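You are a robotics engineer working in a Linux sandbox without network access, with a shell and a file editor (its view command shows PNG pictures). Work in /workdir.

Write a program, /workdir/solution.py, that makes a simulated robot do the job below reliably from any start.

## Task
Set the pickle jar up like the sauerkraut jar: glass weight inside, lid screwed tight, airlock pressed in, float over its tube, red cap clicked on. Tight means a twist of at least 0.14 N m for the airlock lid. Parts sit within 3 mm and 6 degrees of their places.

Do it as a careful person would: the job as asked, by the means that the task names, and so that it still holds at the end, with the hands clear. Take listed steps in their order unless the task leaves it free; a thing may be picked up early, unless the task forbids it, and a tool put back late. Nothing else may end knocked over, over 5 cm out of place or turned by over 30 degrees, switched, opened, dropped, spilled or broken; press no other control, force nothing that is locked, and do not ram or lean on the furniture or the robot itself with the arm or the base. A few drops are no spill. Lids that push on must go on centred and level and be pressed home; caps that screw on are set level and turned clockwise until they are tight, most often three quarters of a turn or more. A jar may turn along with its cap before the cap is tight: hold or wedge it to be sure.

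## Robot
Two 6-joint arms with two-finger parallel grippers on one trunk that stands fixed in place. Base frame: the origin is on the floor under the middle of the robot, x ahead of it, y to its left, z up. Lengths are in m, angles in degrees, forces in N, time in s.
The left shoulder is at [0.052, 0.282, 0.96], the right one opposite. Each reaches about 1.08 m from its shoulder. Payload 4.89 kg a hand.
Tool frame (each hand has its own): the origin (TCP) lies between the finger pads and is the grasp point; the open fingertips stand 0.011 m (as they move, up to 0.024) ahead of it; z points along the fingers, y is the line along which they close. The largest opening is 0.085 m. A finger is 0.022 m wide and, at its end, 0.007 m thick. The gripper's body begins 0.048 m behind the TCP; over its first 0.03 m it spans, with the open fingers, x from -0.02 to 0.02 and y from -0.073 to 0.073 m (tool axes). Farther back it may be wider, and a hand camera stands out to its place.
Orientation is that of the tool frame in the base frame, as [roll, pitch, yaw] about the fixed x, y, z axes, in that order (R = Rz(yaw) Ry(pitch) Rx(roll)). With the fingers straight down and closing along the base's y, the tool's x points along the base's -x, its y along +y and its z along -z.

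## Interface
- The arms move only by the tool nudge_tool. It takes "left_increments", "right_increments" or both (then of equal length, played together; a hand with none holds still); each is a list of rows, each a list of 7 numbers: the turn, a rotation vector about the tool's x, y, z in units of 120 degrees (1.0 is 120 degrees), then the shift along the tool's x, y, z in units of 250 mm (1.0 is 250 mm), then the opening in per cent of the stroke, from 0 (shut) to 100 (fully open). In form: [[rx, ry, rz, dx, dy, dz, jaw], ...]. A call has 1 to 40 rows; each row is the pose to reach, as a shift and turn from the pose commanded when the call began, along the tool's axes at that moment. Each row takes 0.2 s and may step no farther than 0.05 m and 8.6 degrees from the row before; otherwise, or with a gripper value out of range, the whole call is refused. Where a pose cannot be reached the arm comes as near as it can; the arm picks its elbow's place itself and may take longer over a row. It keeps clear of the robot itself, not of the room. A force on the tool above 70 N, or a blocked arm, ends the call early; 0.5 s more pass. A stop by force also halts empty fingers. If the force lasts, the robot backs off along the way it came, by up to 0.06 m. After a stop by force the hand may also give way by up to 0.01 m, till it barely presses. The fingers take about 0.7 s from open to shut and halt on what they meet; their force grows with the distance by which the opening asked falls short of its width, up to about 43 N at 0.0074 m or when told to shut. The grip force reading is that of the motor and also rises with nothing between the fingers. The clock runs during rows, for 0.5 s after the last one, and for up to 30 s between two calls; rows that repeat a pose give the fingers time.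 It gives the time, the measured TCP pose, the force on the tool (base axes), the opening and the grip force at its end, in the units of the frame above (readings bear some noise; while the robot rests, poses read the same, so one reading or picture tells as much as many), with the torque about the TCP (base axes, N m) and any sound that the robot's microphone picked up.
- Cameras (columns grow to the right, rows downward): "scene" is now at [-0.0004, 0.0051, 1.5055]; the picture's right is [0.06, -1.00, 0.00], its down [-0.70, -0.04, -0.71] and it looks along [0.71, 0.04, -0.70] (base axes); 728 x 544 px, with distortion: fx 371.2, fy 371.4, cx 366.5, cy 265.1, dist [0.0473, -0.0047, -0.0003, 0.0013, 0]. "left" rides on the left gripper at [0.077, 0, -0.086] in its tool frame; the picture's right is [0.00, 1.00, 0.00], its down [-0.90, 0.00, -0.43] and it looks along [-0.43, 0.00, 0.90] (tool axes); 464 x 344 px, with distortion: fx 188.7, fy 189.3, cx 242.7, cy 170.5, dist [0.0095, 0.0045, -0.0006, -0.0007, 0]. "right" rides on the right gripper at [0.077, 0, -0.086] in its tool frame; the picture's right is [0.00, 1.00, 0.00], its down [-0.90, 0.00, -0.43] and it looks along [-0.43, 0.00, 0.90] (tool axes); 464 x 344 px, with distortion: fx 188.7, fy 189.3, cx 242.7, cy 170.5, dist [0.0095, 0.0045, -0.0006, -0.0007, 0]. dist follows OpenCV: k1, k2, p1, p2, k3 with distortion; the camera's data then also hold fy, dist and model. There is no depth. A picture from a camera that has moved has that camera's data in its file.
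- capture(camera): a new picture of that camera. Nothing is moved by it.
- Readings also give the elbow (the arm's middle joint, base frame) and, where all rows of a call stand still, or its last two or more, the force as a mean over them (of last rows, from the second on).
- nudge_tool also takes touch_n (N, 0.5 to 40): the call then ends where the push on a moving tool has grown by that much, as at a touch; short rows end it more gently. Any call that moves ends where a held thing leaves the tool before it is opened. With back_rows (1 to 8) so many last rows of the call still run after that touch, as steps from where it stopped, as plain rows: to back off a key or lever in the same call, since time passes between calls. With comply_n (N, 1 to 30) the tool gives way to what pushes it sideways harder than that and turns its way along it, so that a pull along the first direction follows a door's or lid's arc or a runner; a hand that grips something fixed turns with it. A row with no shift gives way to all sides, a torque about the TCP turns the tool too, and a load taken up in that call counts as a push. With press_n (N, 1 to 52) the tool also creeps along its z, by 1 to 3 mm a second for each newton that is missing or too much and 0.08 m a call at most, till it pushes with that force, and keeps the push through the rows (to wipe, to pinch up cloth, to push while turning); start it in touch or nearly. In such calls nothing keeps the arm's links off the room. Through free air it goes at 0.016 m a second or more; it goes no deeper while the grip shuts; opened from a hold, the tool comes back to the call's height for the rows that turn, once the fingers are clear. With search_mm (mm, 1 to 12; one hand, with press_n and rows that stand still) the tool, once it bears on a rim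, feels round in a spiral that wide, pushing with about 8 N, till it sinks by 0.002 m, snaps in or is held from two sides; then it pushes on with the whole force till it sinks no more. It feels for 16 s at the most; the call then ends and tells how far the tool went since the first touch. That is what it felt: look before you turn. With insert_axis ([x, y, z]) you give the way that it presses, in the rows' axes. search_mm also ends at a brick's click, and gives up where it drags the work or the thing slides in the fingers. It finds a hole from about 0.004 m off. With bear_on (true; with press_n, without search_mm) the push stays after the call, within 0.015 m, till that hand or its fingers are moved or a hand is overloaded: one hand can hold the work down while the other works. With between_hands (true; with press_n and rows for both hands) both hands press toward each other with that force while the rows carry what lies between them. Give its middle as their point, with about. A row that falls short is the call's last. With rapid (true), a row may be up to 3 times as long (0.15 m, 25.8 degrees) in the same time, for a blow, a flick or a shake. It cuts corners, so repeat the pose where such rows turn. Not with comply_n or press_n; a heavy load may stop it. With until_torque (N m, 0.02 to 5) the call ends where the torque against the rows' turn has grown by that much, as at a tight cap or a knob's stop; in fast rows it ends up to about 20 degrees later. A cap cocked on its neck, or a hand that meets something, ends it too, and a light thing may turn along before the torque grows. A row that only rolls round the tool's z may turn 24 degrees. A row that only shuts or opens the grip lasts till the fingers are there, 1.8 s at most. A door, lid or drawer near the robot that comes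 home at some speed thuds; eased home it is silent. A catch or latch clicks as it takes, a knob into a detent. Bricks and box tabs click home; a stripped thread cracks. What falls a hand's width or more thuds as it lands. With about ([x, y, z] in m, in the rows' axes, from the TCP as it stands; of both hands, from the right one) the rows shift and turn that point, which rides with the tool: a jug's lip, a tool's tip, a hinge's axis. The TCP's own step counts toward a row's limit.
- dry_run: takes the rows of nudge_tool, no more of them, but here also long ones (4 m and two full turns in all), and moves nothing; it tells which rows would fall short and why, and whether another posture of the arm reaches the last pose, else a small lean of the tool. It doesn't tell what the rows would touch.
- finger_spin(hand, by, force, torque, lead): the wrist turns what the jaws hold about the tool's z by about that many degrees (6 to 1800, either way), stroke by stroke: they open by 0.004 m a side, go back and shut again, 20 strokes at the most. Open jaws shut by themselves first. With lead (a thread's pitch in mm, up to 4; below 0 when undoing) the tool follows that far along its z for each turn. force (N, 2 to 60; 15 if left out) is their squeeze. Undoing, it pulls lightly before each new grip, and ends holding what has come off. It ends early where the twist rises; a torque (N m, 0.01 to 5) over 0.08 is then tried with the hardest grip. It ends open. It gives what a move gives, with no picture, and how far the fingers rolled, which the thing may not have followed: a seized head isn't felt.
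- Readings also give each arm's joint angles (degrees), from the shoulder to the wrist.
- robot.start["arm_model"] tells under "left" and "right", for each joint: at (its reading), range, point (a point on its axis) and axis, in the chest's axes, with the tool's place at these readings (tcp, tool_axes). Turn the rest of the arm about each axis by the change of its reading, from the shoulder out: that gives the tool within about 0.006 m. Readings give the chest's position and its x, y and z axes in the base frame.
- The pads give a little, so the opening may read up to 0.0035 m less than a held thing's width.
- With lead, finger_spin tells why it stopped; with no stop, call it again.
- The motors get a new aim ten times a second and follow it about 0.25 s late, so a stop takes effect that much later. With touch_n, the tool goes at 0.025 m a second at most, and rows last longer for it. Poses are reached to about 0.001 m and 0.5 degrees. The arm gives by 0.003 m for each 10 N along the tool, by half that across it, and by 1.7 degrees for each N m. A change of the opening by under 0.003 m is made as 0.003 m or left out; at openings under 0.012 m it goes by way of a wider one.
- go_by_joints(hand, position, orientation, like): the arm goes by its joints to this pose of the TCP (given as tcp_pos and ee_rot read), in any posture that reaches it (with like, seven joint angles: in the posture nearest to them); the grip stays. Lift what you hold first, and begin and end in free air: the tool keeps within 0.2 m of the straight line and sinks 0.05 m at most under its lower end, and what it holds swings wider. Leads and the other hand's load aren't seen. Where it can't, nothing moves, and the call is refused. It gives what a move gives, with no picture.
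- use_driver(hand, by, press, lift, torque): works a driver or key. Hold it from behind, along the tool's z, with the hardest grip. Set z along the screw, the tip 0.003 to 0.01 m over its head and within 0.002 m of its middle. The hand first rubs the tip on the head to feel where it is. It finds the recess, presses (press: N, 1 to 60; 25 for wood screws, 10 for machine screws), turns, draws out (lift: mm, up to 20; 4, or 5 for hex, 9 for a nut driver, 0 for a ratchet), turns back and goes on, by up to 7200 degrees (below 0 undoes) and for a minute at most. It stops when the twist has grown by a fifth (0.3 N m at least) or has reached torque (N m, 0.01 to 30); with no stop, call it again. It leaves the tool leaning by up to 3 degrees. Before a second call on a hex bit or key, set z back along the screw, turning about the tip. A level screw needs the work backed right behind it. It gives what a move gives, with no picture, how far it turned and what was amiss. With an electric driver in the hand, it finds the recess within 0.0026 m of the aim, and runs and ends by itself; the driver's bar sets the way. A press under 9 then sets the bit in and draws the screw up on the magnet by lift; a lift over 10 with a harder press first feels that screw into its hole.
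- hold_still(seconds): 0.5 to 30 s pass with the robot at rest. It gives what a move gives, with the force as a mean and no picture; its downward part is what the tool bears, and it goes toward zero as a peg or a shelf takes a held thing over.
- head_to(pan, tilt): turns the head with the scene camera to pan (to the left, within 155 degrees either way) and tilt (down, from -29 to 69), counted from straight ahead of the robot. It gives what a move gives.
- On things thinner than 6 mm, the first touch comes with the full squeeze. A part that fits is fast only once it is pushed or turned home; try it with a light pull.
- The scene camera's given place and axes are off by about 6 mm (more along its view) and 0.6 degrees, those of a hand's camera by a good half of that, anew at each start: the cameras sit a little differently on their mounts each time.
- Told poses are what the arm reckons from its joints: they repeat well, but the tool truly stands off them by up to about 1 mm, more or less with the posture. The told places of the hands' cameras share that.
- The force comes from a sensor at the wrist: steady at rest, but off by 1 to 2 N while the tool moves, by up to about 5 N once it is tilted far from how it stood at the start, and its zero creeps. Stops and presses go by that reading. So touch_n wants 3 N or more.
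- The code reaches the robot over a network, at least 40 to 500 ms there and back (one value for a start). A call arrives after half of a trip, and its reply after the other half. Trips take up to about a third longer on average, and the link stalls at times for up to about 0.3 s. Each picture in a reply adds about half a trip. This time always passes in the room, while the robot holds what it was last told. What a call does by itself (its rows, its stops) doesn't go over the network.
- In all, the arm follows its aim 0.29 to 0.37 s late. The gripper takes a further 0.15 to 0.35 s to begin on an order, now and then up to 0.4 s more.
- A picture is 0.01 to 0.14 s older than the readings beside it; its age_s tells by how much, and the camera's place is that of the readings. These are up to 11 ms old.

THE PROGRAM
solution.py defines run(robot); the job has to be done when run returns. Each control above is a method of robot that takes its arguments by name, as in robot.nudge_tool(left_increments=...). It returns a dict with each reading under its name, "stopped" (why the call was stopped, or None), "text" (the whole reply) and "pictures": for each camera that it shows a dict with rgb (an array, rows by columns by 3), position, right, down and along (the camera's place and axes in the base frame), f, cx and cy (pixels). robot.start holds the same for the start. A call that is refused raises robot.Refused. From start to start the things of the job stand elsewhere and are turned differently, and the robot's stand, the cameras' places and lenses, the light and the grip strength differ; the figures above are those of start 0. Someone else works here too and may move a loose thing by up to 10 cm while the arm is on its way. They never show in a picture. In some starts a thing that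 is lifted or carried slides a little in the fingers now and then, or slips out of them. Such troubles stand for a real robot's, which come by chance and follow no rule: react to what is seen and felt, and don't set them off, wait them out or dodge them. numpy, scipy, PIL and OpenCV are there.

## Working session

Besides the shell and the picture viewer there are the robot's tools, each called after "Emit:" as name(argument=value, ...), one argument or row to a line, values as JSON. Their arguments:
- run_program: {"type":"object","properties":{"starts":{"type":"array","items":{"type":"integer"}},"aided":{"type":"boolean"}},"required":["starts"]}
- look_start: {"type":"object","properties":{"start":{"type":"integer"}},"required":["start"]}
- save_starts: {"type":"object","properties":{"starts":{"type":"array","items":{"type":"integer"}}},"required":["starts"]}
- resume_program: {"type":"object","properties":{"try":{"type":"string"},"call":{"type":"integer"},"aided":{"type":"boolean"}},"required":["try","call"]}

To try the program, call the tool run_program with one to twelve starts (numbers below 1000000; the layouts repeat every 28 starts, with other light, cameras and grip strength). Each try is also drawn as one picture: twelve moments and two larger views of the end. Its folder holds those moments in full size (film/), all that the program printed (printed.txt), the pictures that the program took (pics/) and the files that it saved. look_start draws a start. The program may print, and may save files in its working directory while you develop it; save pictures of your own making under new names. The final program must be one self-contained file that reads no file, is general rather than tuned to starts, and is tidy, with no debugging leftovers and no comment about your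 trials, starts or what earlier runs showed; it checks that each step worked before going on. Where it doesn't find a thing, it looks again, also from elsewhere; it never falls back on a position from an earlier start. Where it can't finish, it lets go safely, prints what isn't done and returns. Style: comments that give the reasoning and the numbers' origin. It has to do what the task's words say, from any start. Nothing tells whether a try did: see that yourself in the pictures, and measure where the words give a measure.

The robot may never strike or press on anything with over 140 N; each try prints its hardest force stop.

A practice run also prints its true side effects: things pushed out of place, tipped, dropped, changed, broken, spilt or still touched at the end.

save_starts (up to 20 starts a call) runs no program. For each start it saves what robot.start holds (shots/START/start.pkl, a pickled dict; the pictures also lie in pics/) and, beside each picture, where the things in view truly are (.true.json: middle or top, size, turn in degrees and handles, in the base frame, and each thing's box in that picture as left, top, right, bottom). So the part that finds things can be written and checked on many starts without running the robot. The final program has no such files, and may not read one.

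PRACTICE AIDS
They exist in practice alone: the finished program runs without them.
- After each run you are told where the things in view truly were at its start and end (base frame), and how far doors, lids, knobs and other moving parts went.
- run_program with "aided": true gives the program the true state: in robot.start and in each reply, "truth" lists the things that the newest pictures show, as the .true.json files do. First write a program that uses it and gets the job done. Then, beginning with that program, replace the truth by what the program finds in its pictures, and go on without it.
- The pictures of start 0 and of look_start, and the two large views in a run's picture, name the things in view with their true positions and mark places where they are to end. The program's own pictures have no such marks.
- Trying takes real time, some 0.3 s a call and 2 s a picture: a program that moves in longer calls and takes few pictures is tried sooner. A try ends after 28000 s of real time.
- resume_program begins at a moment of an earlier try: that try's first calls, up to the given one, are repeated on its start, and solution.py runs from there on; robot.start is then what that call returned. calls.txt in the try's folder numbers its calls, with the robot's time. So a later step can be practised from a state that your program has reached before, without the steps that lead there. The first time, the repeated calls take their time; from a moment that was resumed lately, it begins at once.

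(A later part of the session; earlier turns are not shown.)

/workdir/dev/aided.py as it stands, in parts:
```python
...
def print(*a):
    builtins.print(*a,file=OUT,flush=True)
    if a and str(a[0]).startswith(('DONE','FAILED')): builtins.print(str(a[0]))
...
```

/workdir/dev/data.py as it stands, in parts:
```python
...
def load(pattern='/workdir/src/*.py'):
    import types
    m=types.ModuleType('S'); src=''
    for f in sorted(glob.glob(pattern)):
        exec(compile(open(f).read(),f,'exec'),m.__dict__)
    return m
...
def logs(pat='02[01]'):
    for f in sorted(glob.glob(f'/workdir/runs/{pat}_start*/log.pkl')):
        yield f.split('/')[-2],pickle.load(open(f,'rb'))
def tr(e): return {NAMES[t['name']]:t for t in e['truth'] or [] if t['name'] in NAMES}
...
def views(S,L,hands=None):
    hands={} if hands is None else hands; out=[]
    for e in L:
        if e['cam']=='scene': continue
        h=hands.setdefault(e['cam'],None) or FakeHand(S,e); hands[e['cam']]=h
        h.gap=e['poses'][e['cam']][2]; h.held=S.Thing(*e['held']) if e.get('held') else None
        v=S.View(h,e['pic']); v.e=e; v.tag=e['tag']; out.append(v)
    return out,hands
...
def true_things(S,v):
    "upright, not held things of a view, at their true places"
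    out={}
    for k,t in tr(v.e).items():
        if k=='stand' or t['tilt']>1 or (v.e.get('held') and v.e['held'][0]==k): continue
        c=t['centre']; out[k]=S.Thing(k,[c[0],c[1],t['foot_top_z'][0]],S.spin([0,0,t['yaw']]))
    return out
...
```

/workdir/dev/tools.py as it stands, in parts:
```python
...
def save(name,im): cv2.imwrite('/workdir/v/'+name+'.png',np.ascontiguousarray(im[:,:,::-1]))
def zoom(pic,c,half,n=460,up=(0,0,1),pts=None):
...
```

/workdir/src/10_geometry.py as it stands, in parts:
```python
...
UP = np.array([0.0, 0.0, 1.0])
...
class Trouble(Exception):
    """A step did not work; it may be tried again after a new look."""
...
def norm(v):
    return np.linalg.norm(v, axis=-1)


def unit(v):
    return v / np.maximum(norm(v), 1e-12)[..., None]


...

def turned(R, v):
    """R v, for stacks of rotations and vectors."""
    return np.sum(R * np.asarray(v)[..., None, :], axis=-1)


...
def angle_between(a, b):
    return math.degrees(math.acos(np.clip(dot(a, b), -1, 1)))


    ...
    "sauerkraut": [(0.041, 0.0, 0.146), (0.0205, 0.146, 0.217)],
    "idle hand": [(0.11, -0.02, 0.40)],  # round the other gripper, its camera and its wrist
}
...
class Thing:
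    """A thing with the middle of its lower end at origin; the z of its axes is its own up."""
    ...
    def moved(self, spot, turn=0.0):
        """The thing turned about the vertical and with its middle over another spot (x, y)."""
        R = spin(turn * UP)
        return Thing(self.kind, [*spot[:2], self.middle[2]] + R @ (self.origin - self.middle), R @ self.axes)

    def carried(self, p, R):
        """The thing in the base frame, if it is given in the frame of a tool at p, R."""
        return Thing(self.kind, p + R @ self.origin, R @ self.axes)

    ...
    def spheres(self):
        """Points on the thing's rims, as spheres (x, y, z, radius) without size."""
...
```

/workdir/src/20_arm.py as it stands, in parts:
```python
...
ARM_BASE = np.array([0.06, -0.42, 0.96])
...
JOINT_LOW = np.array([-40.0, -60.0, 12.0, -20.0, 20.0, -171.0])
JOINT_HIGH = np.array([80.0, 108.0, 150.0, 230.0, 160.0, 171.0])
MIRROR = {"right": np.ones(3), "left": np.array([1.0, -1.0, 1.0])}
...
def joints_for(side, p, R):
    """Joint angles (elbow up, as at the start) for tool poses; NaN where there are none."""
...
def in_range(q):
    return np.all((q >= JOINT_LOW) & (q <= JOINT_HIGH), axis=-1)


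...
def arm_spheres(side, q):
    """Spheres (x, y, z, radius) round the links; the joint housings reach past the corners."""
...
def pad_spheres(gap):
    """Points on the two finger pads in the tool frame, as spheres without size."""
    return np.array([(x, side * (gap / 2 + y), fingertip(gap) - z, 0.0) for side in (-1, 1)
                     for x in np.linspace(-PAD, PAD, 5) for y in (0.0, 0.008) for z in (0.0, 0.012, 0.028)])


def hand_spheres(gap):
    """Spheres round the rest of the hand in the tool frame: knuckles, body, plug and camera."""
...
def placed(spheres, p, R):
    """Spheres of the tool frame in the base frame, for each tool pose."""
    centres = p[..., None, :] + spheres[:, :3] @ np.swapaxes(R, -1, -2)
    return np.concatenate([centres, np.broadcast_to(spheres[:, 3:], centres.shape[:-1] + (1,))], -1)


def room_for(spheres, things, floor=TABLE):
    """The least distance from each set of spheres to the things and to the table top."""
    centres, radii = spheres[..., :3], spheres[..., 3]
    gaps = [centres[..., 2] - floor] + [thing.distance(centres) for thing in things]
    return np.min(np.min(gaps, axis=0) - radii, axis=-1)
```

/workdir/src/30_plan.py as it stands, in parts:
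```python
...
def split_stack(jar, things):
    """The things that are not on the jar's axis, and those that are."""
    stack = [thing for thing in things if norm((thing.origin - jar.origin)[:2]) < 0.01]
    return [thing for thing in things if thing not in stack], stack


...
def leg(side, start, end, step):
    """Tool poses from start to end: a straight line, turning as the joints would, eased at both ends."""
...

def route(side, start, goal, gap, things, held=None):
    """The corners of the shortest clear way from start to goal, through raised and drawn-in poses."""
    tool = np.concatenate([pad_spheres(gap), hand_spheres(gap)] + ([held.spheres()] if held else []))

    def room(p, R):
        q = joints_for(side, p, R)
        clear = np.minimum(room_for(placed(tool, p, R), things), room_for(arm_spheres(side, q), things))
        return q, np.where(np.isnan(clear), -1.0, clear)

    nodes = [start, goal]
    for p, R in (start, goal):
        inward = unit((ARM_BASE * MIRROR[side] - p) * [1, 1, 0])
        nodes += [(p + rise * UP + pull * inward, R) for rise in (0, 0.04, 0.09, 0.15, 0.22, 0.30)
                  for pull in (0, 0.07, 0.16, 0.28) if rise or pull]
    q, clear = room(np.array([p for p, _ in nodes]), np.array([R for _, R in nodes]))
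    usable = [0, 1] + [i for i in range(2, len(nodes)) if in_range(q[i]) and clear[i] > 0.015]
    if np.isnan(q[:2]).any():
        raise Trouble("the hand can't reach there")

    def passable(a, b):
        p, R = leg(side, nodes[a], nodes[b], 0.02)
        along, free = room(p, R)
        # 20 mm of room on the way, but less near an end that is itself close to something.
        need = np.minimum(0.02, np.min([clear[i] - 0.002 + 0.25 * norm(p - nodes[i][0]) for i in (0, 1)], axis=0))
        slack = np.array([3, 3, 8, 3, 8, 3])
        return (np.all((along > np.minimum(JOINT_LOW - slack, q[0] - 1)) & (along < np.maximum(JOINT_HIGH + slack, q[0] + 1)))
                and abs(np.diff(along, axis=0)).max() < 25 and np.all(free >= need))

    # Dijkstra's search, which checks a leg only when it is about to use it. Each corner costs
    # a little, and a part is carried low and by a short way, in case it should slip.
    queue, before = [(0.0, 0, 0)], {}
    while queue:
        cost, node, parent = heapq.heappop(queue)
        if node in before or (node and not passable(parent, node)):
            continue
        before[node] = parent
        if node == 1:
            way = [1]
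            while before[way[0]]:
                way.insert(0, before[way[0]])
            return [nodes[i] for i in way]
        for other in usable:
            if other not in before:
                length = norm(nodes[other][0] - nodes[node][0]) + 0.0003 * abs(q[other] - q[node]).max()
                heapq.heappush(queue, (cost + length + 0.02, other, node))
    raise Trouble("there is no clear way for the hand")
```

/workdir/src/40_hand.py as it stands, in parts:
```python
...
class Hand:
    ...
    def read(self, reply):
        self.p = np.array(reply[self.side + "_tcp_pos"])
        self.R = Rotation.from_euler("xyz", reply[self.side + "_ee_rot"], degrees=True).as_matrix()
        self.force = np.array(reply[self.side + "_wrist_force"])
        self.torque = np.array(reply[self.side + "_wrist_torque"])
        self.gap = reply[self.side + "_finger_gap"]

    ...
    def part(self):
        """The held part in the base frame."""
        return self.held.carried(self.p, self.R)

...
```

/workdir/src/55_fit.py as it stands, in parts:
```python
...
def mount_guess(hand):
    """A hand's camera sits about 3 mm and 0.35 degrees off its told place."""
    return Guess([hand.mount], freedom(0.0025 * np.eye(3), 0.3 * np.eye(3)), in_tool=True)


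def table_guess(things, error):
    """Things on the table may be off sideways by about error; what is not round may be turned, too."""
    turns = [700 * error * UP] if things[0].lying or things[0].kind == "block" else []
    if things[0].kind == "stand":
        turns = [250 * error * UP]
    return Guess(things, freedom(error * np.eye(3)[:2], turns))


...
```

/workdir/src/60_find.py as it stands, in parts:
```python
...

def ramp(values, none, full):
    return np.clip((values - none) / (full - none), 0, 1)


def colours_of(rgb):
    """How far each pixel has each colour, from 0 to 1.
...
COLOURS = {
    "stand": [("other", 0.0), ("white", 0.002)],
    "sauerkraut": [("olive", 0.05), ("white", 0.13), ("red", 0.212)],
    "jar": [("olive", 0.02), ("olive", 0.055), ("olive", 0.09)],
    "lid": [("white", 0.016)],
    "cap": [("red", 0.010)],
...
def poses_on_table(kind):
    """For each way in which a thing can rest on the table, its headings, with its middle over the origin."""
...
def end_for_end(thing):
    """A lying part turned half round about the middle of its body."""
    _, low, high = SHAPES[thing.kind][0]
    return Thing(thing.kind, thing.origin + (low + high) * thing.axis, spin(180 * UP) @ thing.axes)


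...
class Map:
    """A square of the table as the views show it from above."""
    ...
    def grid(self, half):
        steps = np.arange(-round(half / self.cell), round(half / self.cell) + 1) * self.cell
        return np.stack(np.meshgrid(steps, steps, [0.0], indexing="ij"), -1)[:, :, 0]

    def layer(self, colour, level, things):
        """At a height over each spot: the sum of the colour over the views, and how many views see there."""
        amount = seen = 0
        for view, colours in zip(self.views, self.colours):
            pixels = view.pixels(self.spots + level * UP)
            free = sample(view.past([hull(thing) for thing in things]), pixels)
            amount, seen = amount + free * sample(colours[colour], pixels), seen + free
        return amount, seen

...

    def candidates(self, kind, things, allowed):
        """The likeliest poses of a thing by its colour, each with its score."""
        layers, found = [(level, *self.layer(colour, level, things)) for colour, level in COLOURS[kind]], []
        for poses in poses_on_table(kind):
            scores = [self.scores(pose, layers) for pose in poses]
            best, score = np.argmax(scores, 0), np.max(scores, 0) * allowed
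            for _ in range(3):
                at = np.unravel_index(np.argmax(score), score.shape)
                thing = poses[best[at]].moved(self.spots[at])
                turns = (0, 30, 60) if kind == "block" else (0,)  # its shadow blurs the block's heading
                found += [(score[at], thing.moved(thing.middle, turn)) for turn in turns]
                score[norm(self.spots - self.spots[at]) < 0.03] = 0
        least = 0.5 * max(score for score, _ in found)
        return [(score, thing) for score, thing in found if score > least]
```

```bash
cd /workdir && python3 - <<'EOF'
s=open('src/30_plan.py').read()
old=s[s.index('def route('):]
new='''def route(side, start, goal, gap, things, held=None):
    """The corners of the cheapest clear way from start to goal, through raised and drawn-in poses."""
    tool = np.concatenate([pad_spheres(gap), hand_spheres(gap)] + ([held.spheres()] if held else []))
    # Someone may move the jar while the hand is on its way, so the hand had better pass over it.
    zones = [Thing("moved jar", max((part.origin + part.length * UP for part in split_stack(jar, things)[1]), key=lambda top: top[2]))
             for jar in things if jar.kind == "jar"]

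    def room(p, R, obstacles):
        q = joints_for(side, p, R)
        clear = np.minimum(room_for(placed(tool, p, R), obstacles), room_for(arm_spheres(side, q), obstacles))
        return q, np.where(np.isnan(clear), -1.0, clear)

    nodes = [start, goal]
    for p, R in (start, goal):
        inward = unit((ARM_BASE * MIRROR[side] - p) * [1, 1, 0])
        nodes += [(p + rise * UP + pull * inward, R) for rise in (0, 0.04, 0.09, 0.15, 0.22, 0.30)
                  for pull in (0, 0.07, 0.16, 0.28) if rise or pull]
    q, clear = room(np.array([p for p, _ in nodes]), np.array([R for _, R in nodes]), things)
    usable = [0, 1] + [i for i in range(2, len(nodes)) if in_range(q[i]) and clear[i] > 0.01]
    if np.isnan(q[:2]).any():
        raise Trouble("the hand can't reach there")
    slack = np.array([3, 3, 8, 3, 8, 3])
    low, high = np.minimum(JOINT_LOW - slack, q[0] - 1), np.maximum(JOINT_HIGH + slack, q[0] + 1)

    def toll(a, b):
        """What a leg costs beyond its length: it needs 8 mm of room, except near a cramped end, and should have 25."""
        p, R = leg(side, nodes[a], nodes[b], 0.012)
        along, free = room(p, R, things)
        need = np.minimum(0.008, np.min([clear[i] - 0.002 + 0.05 * norm(p - nodes[i][0]) for i in (0, 1)], axis=0))
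        steps = abs(np.diff(along, axis=0, prepend=q[[a]])).max(-1)
        if not (np.all((along > low) & (along < high)) and steps.max() < 25 and np.all(free >= need)):
            return np.inf
        sideways = norm(np.diff(p, axis=0, prepend=[nodes[a][0]])[:, :2]) + 0.001 * steps
        return sideways @ (12 * ramp(free, 0.025, 0.008) + 3 * (room(p, R, zones)[1] < 0.005))

    # Dijkstra's search, which works out a leg's toll only when it is about to use it. Each corner
    # costs a little, and a part is carried low and by a short way, in case it should slip.
    queue, before = [(0.0, 0, 0, True)], {}
    while queue and queue[0][0] < np.inf:
        cost, node, parent, paid = heapq.heappop(queue)
        if node in before:
            continue
        if not paid:
            heapq.heappush(queue, (cost + toll(parent, node), node, parent, True))
            continue
        before[node] = parent
        if node == 1:
            way = [1]
            while before[way[0]]:
                way.insert(0, before[way[0]])
            return [nodes[i] for i in way]
        for other in usable:
            if other not in before:
                length = norm(nodes[other][0] - nodes[node][0]) + 0.0003 * abs(q[other] - q[node]).max()
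                heapq.heappush(queue, (cost + length + 0.02, other, node, False))
    raise Trouble("there is no clear way for the hand")


'''
s=s.replace(old,new)
open('src/30_plan.py','w').write(s)

s=open('src/10_geometry.py').read()
s=s.replace('''    "idle hand":''','''    "closed jar": [(0.041, 0.0, 0.112), (0.037, 0.112, 0.130)],
    "moved jar": [(0.141, -0.25, 0.0)],  # where the jar may have been moved to, under its top
    "idle hand":''')
s=s.replace('''def turned(R, v):
    """R v, for stacks of rotations and vectors."""
    return np.sum(R * np.asarray(v)[..., None, :], axis=-1)
''','''def ramp(values, none, full):
    """0 up to none, 1 from full on, and evenly rising between."""
    return np.clip((values - none) / (full - none), 0, 1)
''')
open('src/10_geometry.py','w').write(s)

s=open('src/60_find.py').read()
s=s.replace('''def ramp(values, none, full):
    return np.clip((values - none) / (full - none), 0, 1)


''','')
s=s.replace('''    "lid": [("white", 0.016)],''','''    "closed jar": [("olive", 0.05), ("white", 0.129), ("white", 0.129)],
    "lid": [("white", 0.016)],''')
old=s[s.index('    def candidates('):]
new='''    def candidates(self, kind, things, likely, known):
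        """The likeliest poses of a thing by its colour, each with its score; its known pose is one of them."""
        layers, found = [(level, *self.layer(colour, level, things)) for colour, level in COLOURS[kind]], []
        for poses in poses_on_table(kind):
            scores = [self.scores(pose, layers) for pose in poses]
            best, score = np.argmax(scores, 0), np.max(scores, 0) * likely
            if known and known.lying == poses[0].lying:  # most often nothing has moved
                found.append((0.05 + score[self.away(known.middle) < 0.008].max(initial=0), known))
            for _ in range(3):
                at = np.unravel_index(np.argmax(score), score.shape)
                thing = poses[best[at]].moved(self.spots[at])
                turns = (0, 30, 60) if kind == "block" else (0,)  # its shadow blurs the block's heading
                found += [(score[at], thing.moved(thing.middle, turn)) for turn in turns]
                score[self.away(self.spots[at]) < 0.03] = 0
        least = 0.5 * max(score for score, _ in found)
        return [(score, thing) for score, thing in found if score > least]

    def locate(self, group, things, likely):
        """Where a thing and what sits on it are, by colour and outline together, and how well both agree.

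        group holds them as they were last seen, if they were; likely weighs the spots.
        """
        first, results = group[0], [(0.0, None)]
        kind = "closed jar" if any(part.kind == "lid" for part in group[1:]) else first.kind
        for score, pose in self.candidates(kind, things, likely, first if first.origin.any() else None):
            for option in (pose, end_for_end(pose)) if kind == "airlock" else (pose,):
                placed_group = [Thing(first.kind, option.origin, option.axes)]
                placed_group += [part.moved(option.origin) for part in group[1:]]
                for error in (0.003,) if pose is first else (0.007, 0.003):
                    guess = table_guess(placed_group, error)
                    fit(self.views, [guess], things)
                results.append((score + guess.support - 0.01 * (option is not pose), placed_group, score, guess.support, guess.seen))
        return results
'''
s=s.replace(old,new)
s=s.replace('''    def layer(self, colour''','''    def away(self, point):
        return norm(self.spots[..., :2] - point[:2])

    def layer(self, colour''')
open('src/60_find.py','w').write(s)
EOF
grep -n "turned(" src/*.py dev/*.py | head
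cat > dev/t_look.py <<'EOF'
import sys,time; sys.path.insert(0,'/workdir/dev')
from data import *
from multiprocessing import Pool
cv2.setNumThreads(1)
S=load()
def one(f):
    name=f.split('/')[-2]; L=pickle.load(open(f,'rb')); V,H=views(S,L); out=[]; rng=np.random.default_rng(0)
    for h in H.values():
        E=[v for v in V if v.hand is h and not v.e['held']]
        if len(E)>1: S.fit(E[:4],[S.mount_guess(h)])
    for n,v in enumerate(V):
        a,k=(v.tag.split()+[''])[:2]
        if a not in('at','high','over') or sum(u.hand is v.hand and not u.e['held'] for u in V)<2: continue
        T={q:S.Thing(q,*x) for q,x in v.e['things'].items()}; T.update(true_things(S,v))
        if 'airlock' in T and T['airlock'].lying and 'airlock' in tr(v.e): T['airlock']=T['airlock'].moved(tr(v.e)['airlock']['centre'])
        stack=S.split_stack(T['jar'],T.values())[1]; stack=[T['jar']]+[t for t in stack if t.kind not in('jar','weight')]
        group=stack if a!='at' or T[k] in stack else [T[k]]
        others=[t for t in T.values() if t not in group and not(t.kind=='weight' and t.origin[2]>0.8)]+([S.Thing(*v.e['held']).carried(v.p,v.R)] if v.e['held'] else [])
        true=group[0]; d=np.r_[rng.normal(size=2)*0.002,0]; t0=time.time()
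        M=S.Map([v],true.middle,0.15,0.002)
        R=M.locate([S.Thing(t.kind,t.origin+d,t.axes) for t in group],others,M.away(true.middle)<0.14)[1:]
        for j,(m,g,s,sup,seen) in enumerate(R): out.append((name,n,a+' '+k+('+' if len(group)>1 else ''),j,m,s,sup,seen,S.norm(g[0].middle-true.middle)*1e3+S.angle_between(g[0].axis,true.axis)/5,time.time()-t0))
    return out
if __name__=='__main__':
    R=sum(Pool(2).map(one,sorted(glob.glob('/workdir/runs/02[01]_start*/log.pkl'))),[]); pickle.dump(R,open('/tmp/L.pkl','wb'))
    for k in sorted({x[2] for x in R}):
        rows=[]
        for key in sorted({x[:2] for x in R if x[2]==k}):
            r=np.array([x[3:] for x in R if x[:2]==key]); b=r[np.argmax(r[:,1])]; col=r[r[:,0]>(1 if 'at airlock'==k else 0)]
            rows.append([*b[1:6],r[r[:,5]>6][:,1].max(initial=0),col[np.argmax(col[:,1]),5] if len(col) else 99,b[6]])
            if b[5]>4: print('   bad',key,k,b.round(2))
        r=np.array(rows); print('%-14s n=%2d merit %.2f..%.2f score %.2f sup %.2f seen %3d err %.1f/%.1f | false merit %.2f | colour-start fails %d | t %.1f'%(k,len(r),r[:,0].min(),np.median(r[:,0]),r[:,1].min(),r[:,2].min(),r[:,3].min(),np.median(r[:,4]),r[:,4].max(),r[:,5].max(),(r[:,6]>4).sum(),r[:,7].mean()))
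EOF
time python3 dev/t_look.py
```

```text
   bad ('021_start4', 14) at airlock [  2.     0.66   0.34   0.32 313.34 167.19   1.15]
at airlock     n=34 merit 0.58..0.98 score 0.29 sup 0.29 seen 197 err 1.2/167.2 | false merit 1.11 | colour-start fails 1 | t 1.7
   bad ('021_start14', 29) at cap [ 0.    1.51  0.87  0.64 74.61  4.25  0.14]
at cap         n=15 merit 1.39..1.64 score 0.66 sup 0.64 seen  68 err 0.9/4.3 | false merit 0.00 | colour-start fails 1 | t 0.1
at float       n=14 merit 1.28..1.35 score 0.55 sup 0.69 seen  50 err 0.8/1.3 | false merit 1.15 | colour-start fails 0 | t 0.9
at float+      n=13 merit 0.88..0.95 score 0.44 sup 0.40 seen 305 err 0.5/1.3 | false merit 0.32 | colour-start fails 0 | t 0.6
at lid         n=18 merit 1.33..1.44 score 0.56 sup 0.69 seen 124 err 0.6/1.4 | false merit 0.00 | colour-start fails 0 | t 0.3
at lid+        n=98 merit 0.88..1.03 score 0.36 sup 0.45 seen 317 err 1.0/1.9 | false merit 0.61 | colour-start fails 0 | t 0.5
at weight      n=18 merit 1.38..1.50 score 0.75 sup 0.57 seen 106 err 0.6/1.4 | false merit 0.00 | colour-start fails 0 | t 0.2
high airlock+  n=18 merit 0.81..0.96 score 0.14 sup 0.34 seen  50 err 1.1/2.7 | false merit 0.50 | colour-start fails 2 | t 0.8
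high cap+      n=13 merit 0.72..0.91 score 0.38 sup 0.34 seen 301 err 0.7/2.4 | false merit 0.27 | colour-start fails 0 | t 0.6
high float+    n=13 merit 0.97..1.02 score 0.56 sup 0.37 seen 228 err 0.8/1.9 | false merit 0.00 | colour-start fails 0 | t 0.5
high lid       n=17 merit 0.71..0.81 score 0.26 sup 0.43 seen 146 err 0.8/1.7 | false merit 0.00 | colour-start fails 0 | t 0.2
high weight    n=18 merit 0.87..1.04 score 0.46 sup 0.36 seen  67 err 0.9/2.3 | false merit 0.62 | colour-start fails 0 | t 0.3
over airlock+  n=18 merit 0.62..0.99 score 0.19 sup 0.33 seen 142 err 1.0/2.3 | false merit 0.60 | colour-start fails 0 | t 0.7
over cap+      n=13 merit 0.81..0.93 score 0.43 sup 0.37 seen 350 err 0.8/2.0 | false merit 0.31 | colour-start fails 0 | t 0.7
over float+    n=13 merit 0.97..1.03 score 0.58 sup 0.37 seen 255 err 0.6/1.9 | false merit 0.00 | colour-start fails 0 | t 0.5
over lid       n=17 merit 0.78..0.94 score 0.33 sup 0.42 seen 132 err 0.6/1.3 | false merit 0.35 | colour-start fails 0 | t 0.3
over weight    n=18 merit 0.59..1.04 score 0.21 sup 0.38 seen  63 err 0.8/3.4 | false merit 0.56 | colour-start fails 0 | t 0.3
real	1m56.427s
user	3m34.968s
sys	0m1.846s
```

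```bash
cd /workdir && cat > /tmp/a.py <<'EOF'
import sys; sys.path.insert(0,'/workdir/dev')
from data import *
S=load(); R=pickle.load(open('/tmp/L.pkl','rb')); best={}
for x in R:
    if x[4]>best.get(x[:2],(0,0,0,0,0))[4]: best[x[:2]]=x
pick=sorted(best.values(),key=lambda x:x[4])[:8]+[best[('021_start14',29)]]; ims=[]
for x in pick:
    print(x[:3],np.array(x[3:]).round(2)); L=pickle.load(open(f'runs/{x[0]}/log.pkl','rb')); V,H=views(S,L); ims.append(V[x[1]].lens['rgb'])
for x in R:
    if x[:2]==('021_start4',14): print(np.array(x[3:]).round(2))
save('a',grid(ims,3))
EOF
python3 /tmp/a.py
```

```text
('021_start23', 14, 'at airlock') [  0.     0.58   0.29   0.3  197.09   3.13   1.36]
('021_start18', 4, 'over weight') [ 0.    0.59  0.21  0.38 63.7   3.36  0.26]
('020_start22', 32, 'over airlock+') [  0.     0.62   0.19   0.43 459.     0.19   1.56]
('021_start4', 14, 'at airlock') [  2.     0.66   0.34   0.32 313.34 167.19   1.15]
('021_start18', 20, 'over airlock+') [  0.     0.69   0.24   0.45 401.92   0.35   1.16]
('021_start19', 14, 'at airlock') [  0.     0.71   0.41   0.29 233.74   2.57   1.3 ]
('020_start6', 8, 'high lid') [  0.     0.71   0.28   0.43 206.78   0.33   0.2 ]
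('021_start9', 18, 'at airlock') [  0.     0.72   0.43   0.29 316.23   1.75   1.27]
('021_start14', 29, 'at cap') [ 0.    1.51  0.87  0.64 74.61  4.25  0.14]
[  0.     0.64   0.32   0.31 224.63   0.96   1.15]
[  1.     0.62   0.32   0.31 240.35  53.44   1.15]
[  2.     0.66   0.34   0.32 313.34 167.19   1.15]
[  3.     0.65   0.34   0.33 335.29 151.53   1.15]
[  4.     0.52   0.3    0.22 197.36  25.22   1.15]
[  5.     0.54   0.3    0.25 207.77  43.34   1.15]
[  6.     0.49   0.26   0.24 238.65  50.65   1.15]
[  7.     0.55   0.26   0.3  224.71   0.28   1.15]
```

View /workdir/v/a.png

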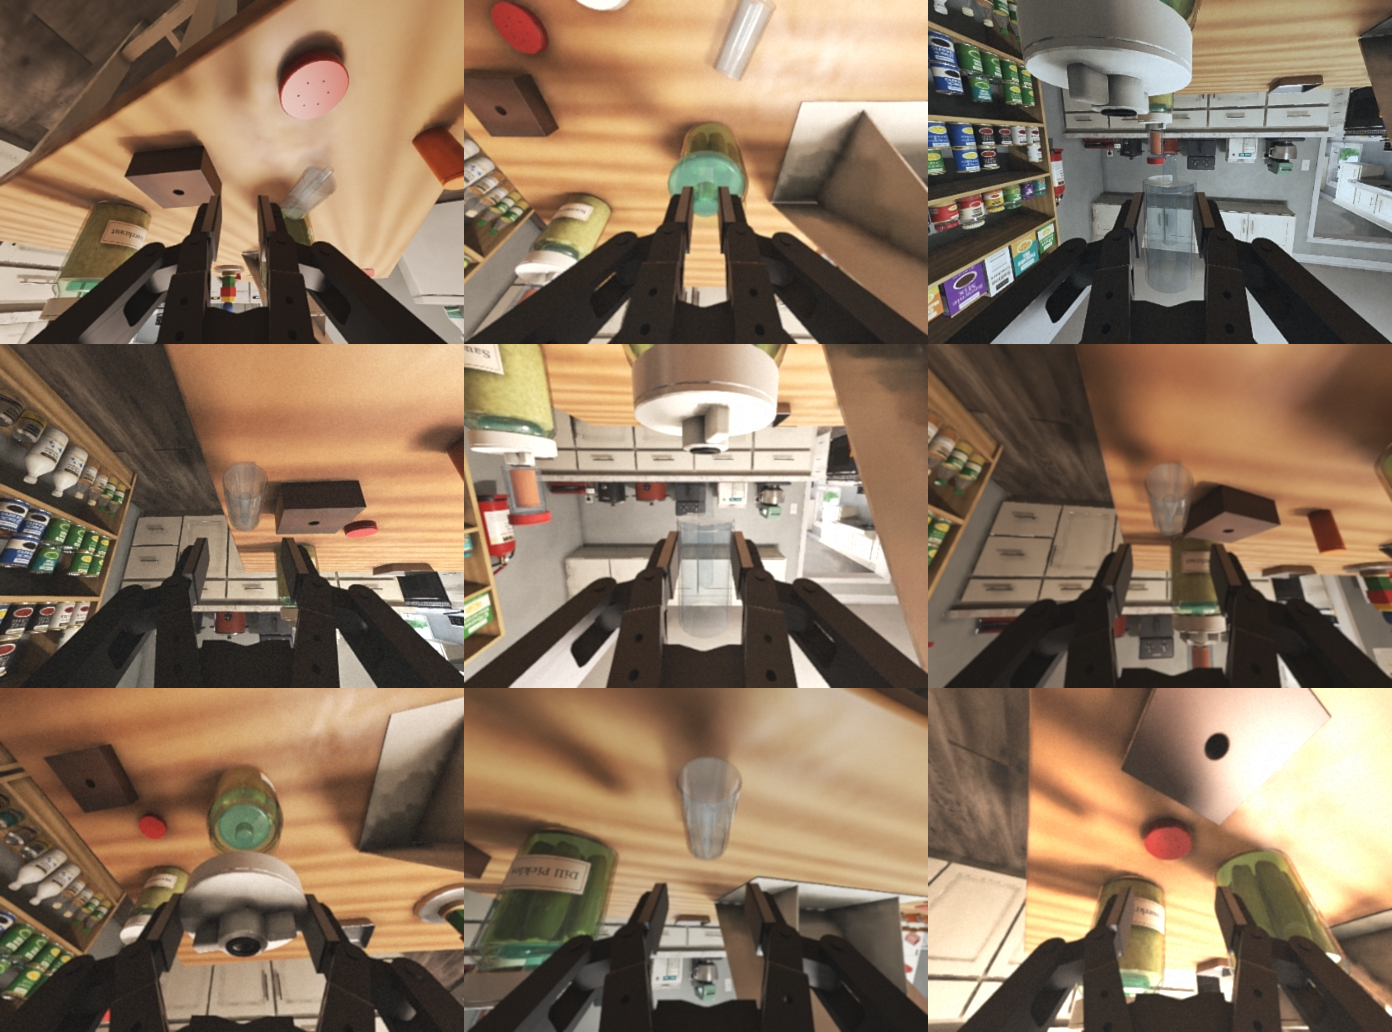

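```bash
cd /workdir && cat > /tmp/a.py <<'EOF'
import sys; sys.path.insert(0,'/workdir/dev')
from data import *
S=load(); L=pickle.load(open('runs/021_start17/log.pkl','rb')); ims=[]
for e in L[-6:]:
    t=tr(e).get('float'); print(e['tag'],e['cam'],t)
    if t: ims.append(zoom(e['pic'],t['centre'],0.04,300))
for name,L in list(logs('021'))[:9]:
    for e in L:
        if e['tag']=='over float' and 'float' in tr(e): ims.append(zoom(e['pic'],tr(e)['float']['centre'],0.05,300))
        if e['tag']=='at float' and 'float' in tr(e) and tr(e)['float']['centre'][2]>0.8 and len(ims)<14: ims.append(zoom(e['pic'],tr(e)['float']['centre'],0.05,300))
save('a',grid(ims[:15],5))
EOF
python3 /tmp/a.py
```

```text
at float left {'name': 'airlock float', 'centre': [0.916, 0.099, 0.763], 'size': [0.023, 0.023, 0.047], 'yaw': 151.0, 'tilt': 0, 'foot_top_z': [0.74, 0.787]}
before float left {'name': 'airlock float', 'centre': [0.916, 0.099, 0.763], 'size': [0.023, 0.023, 0.047], 'yaw': 151.0, 'tilt': 0, 'foot_top_z': [0.74, 0.787]}
held float left {'name': 'airlock float', 'centre': [0.916, 0.099, 0.793], 'size': [0.023, 0.023, 0.047], 'yaw': 150.0, 'tilt': 0, 'foot_top_z': [0.769, 0.816]}
trouble left {'name': 'airlock float', 'centre': [0.927, 0.133, 0.751], 'size': [0.023, 0.023, 0.047], 'yaw': 130.0, 'tilt': 89, 'foot_top_z': [0.736, 0.766]}
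trouble2 left {'name': 'airlock float', 'centre': [0.928, 0.132, 0.751], 'size': [0.023, 0.023, 0.047], 'yaw': 131.0, 'tilt': 89, 'foot_top_z': [0.736, 0.767]}
scene scene {'name': 'airlock float', 'centre': [0.928, 0.132, 0.751], 'size': [0.023, 0.023, 0.047], 'yaw': 131.0, 'tilt': 89, 'foot_top_z': [0.736, 0.767]}
```

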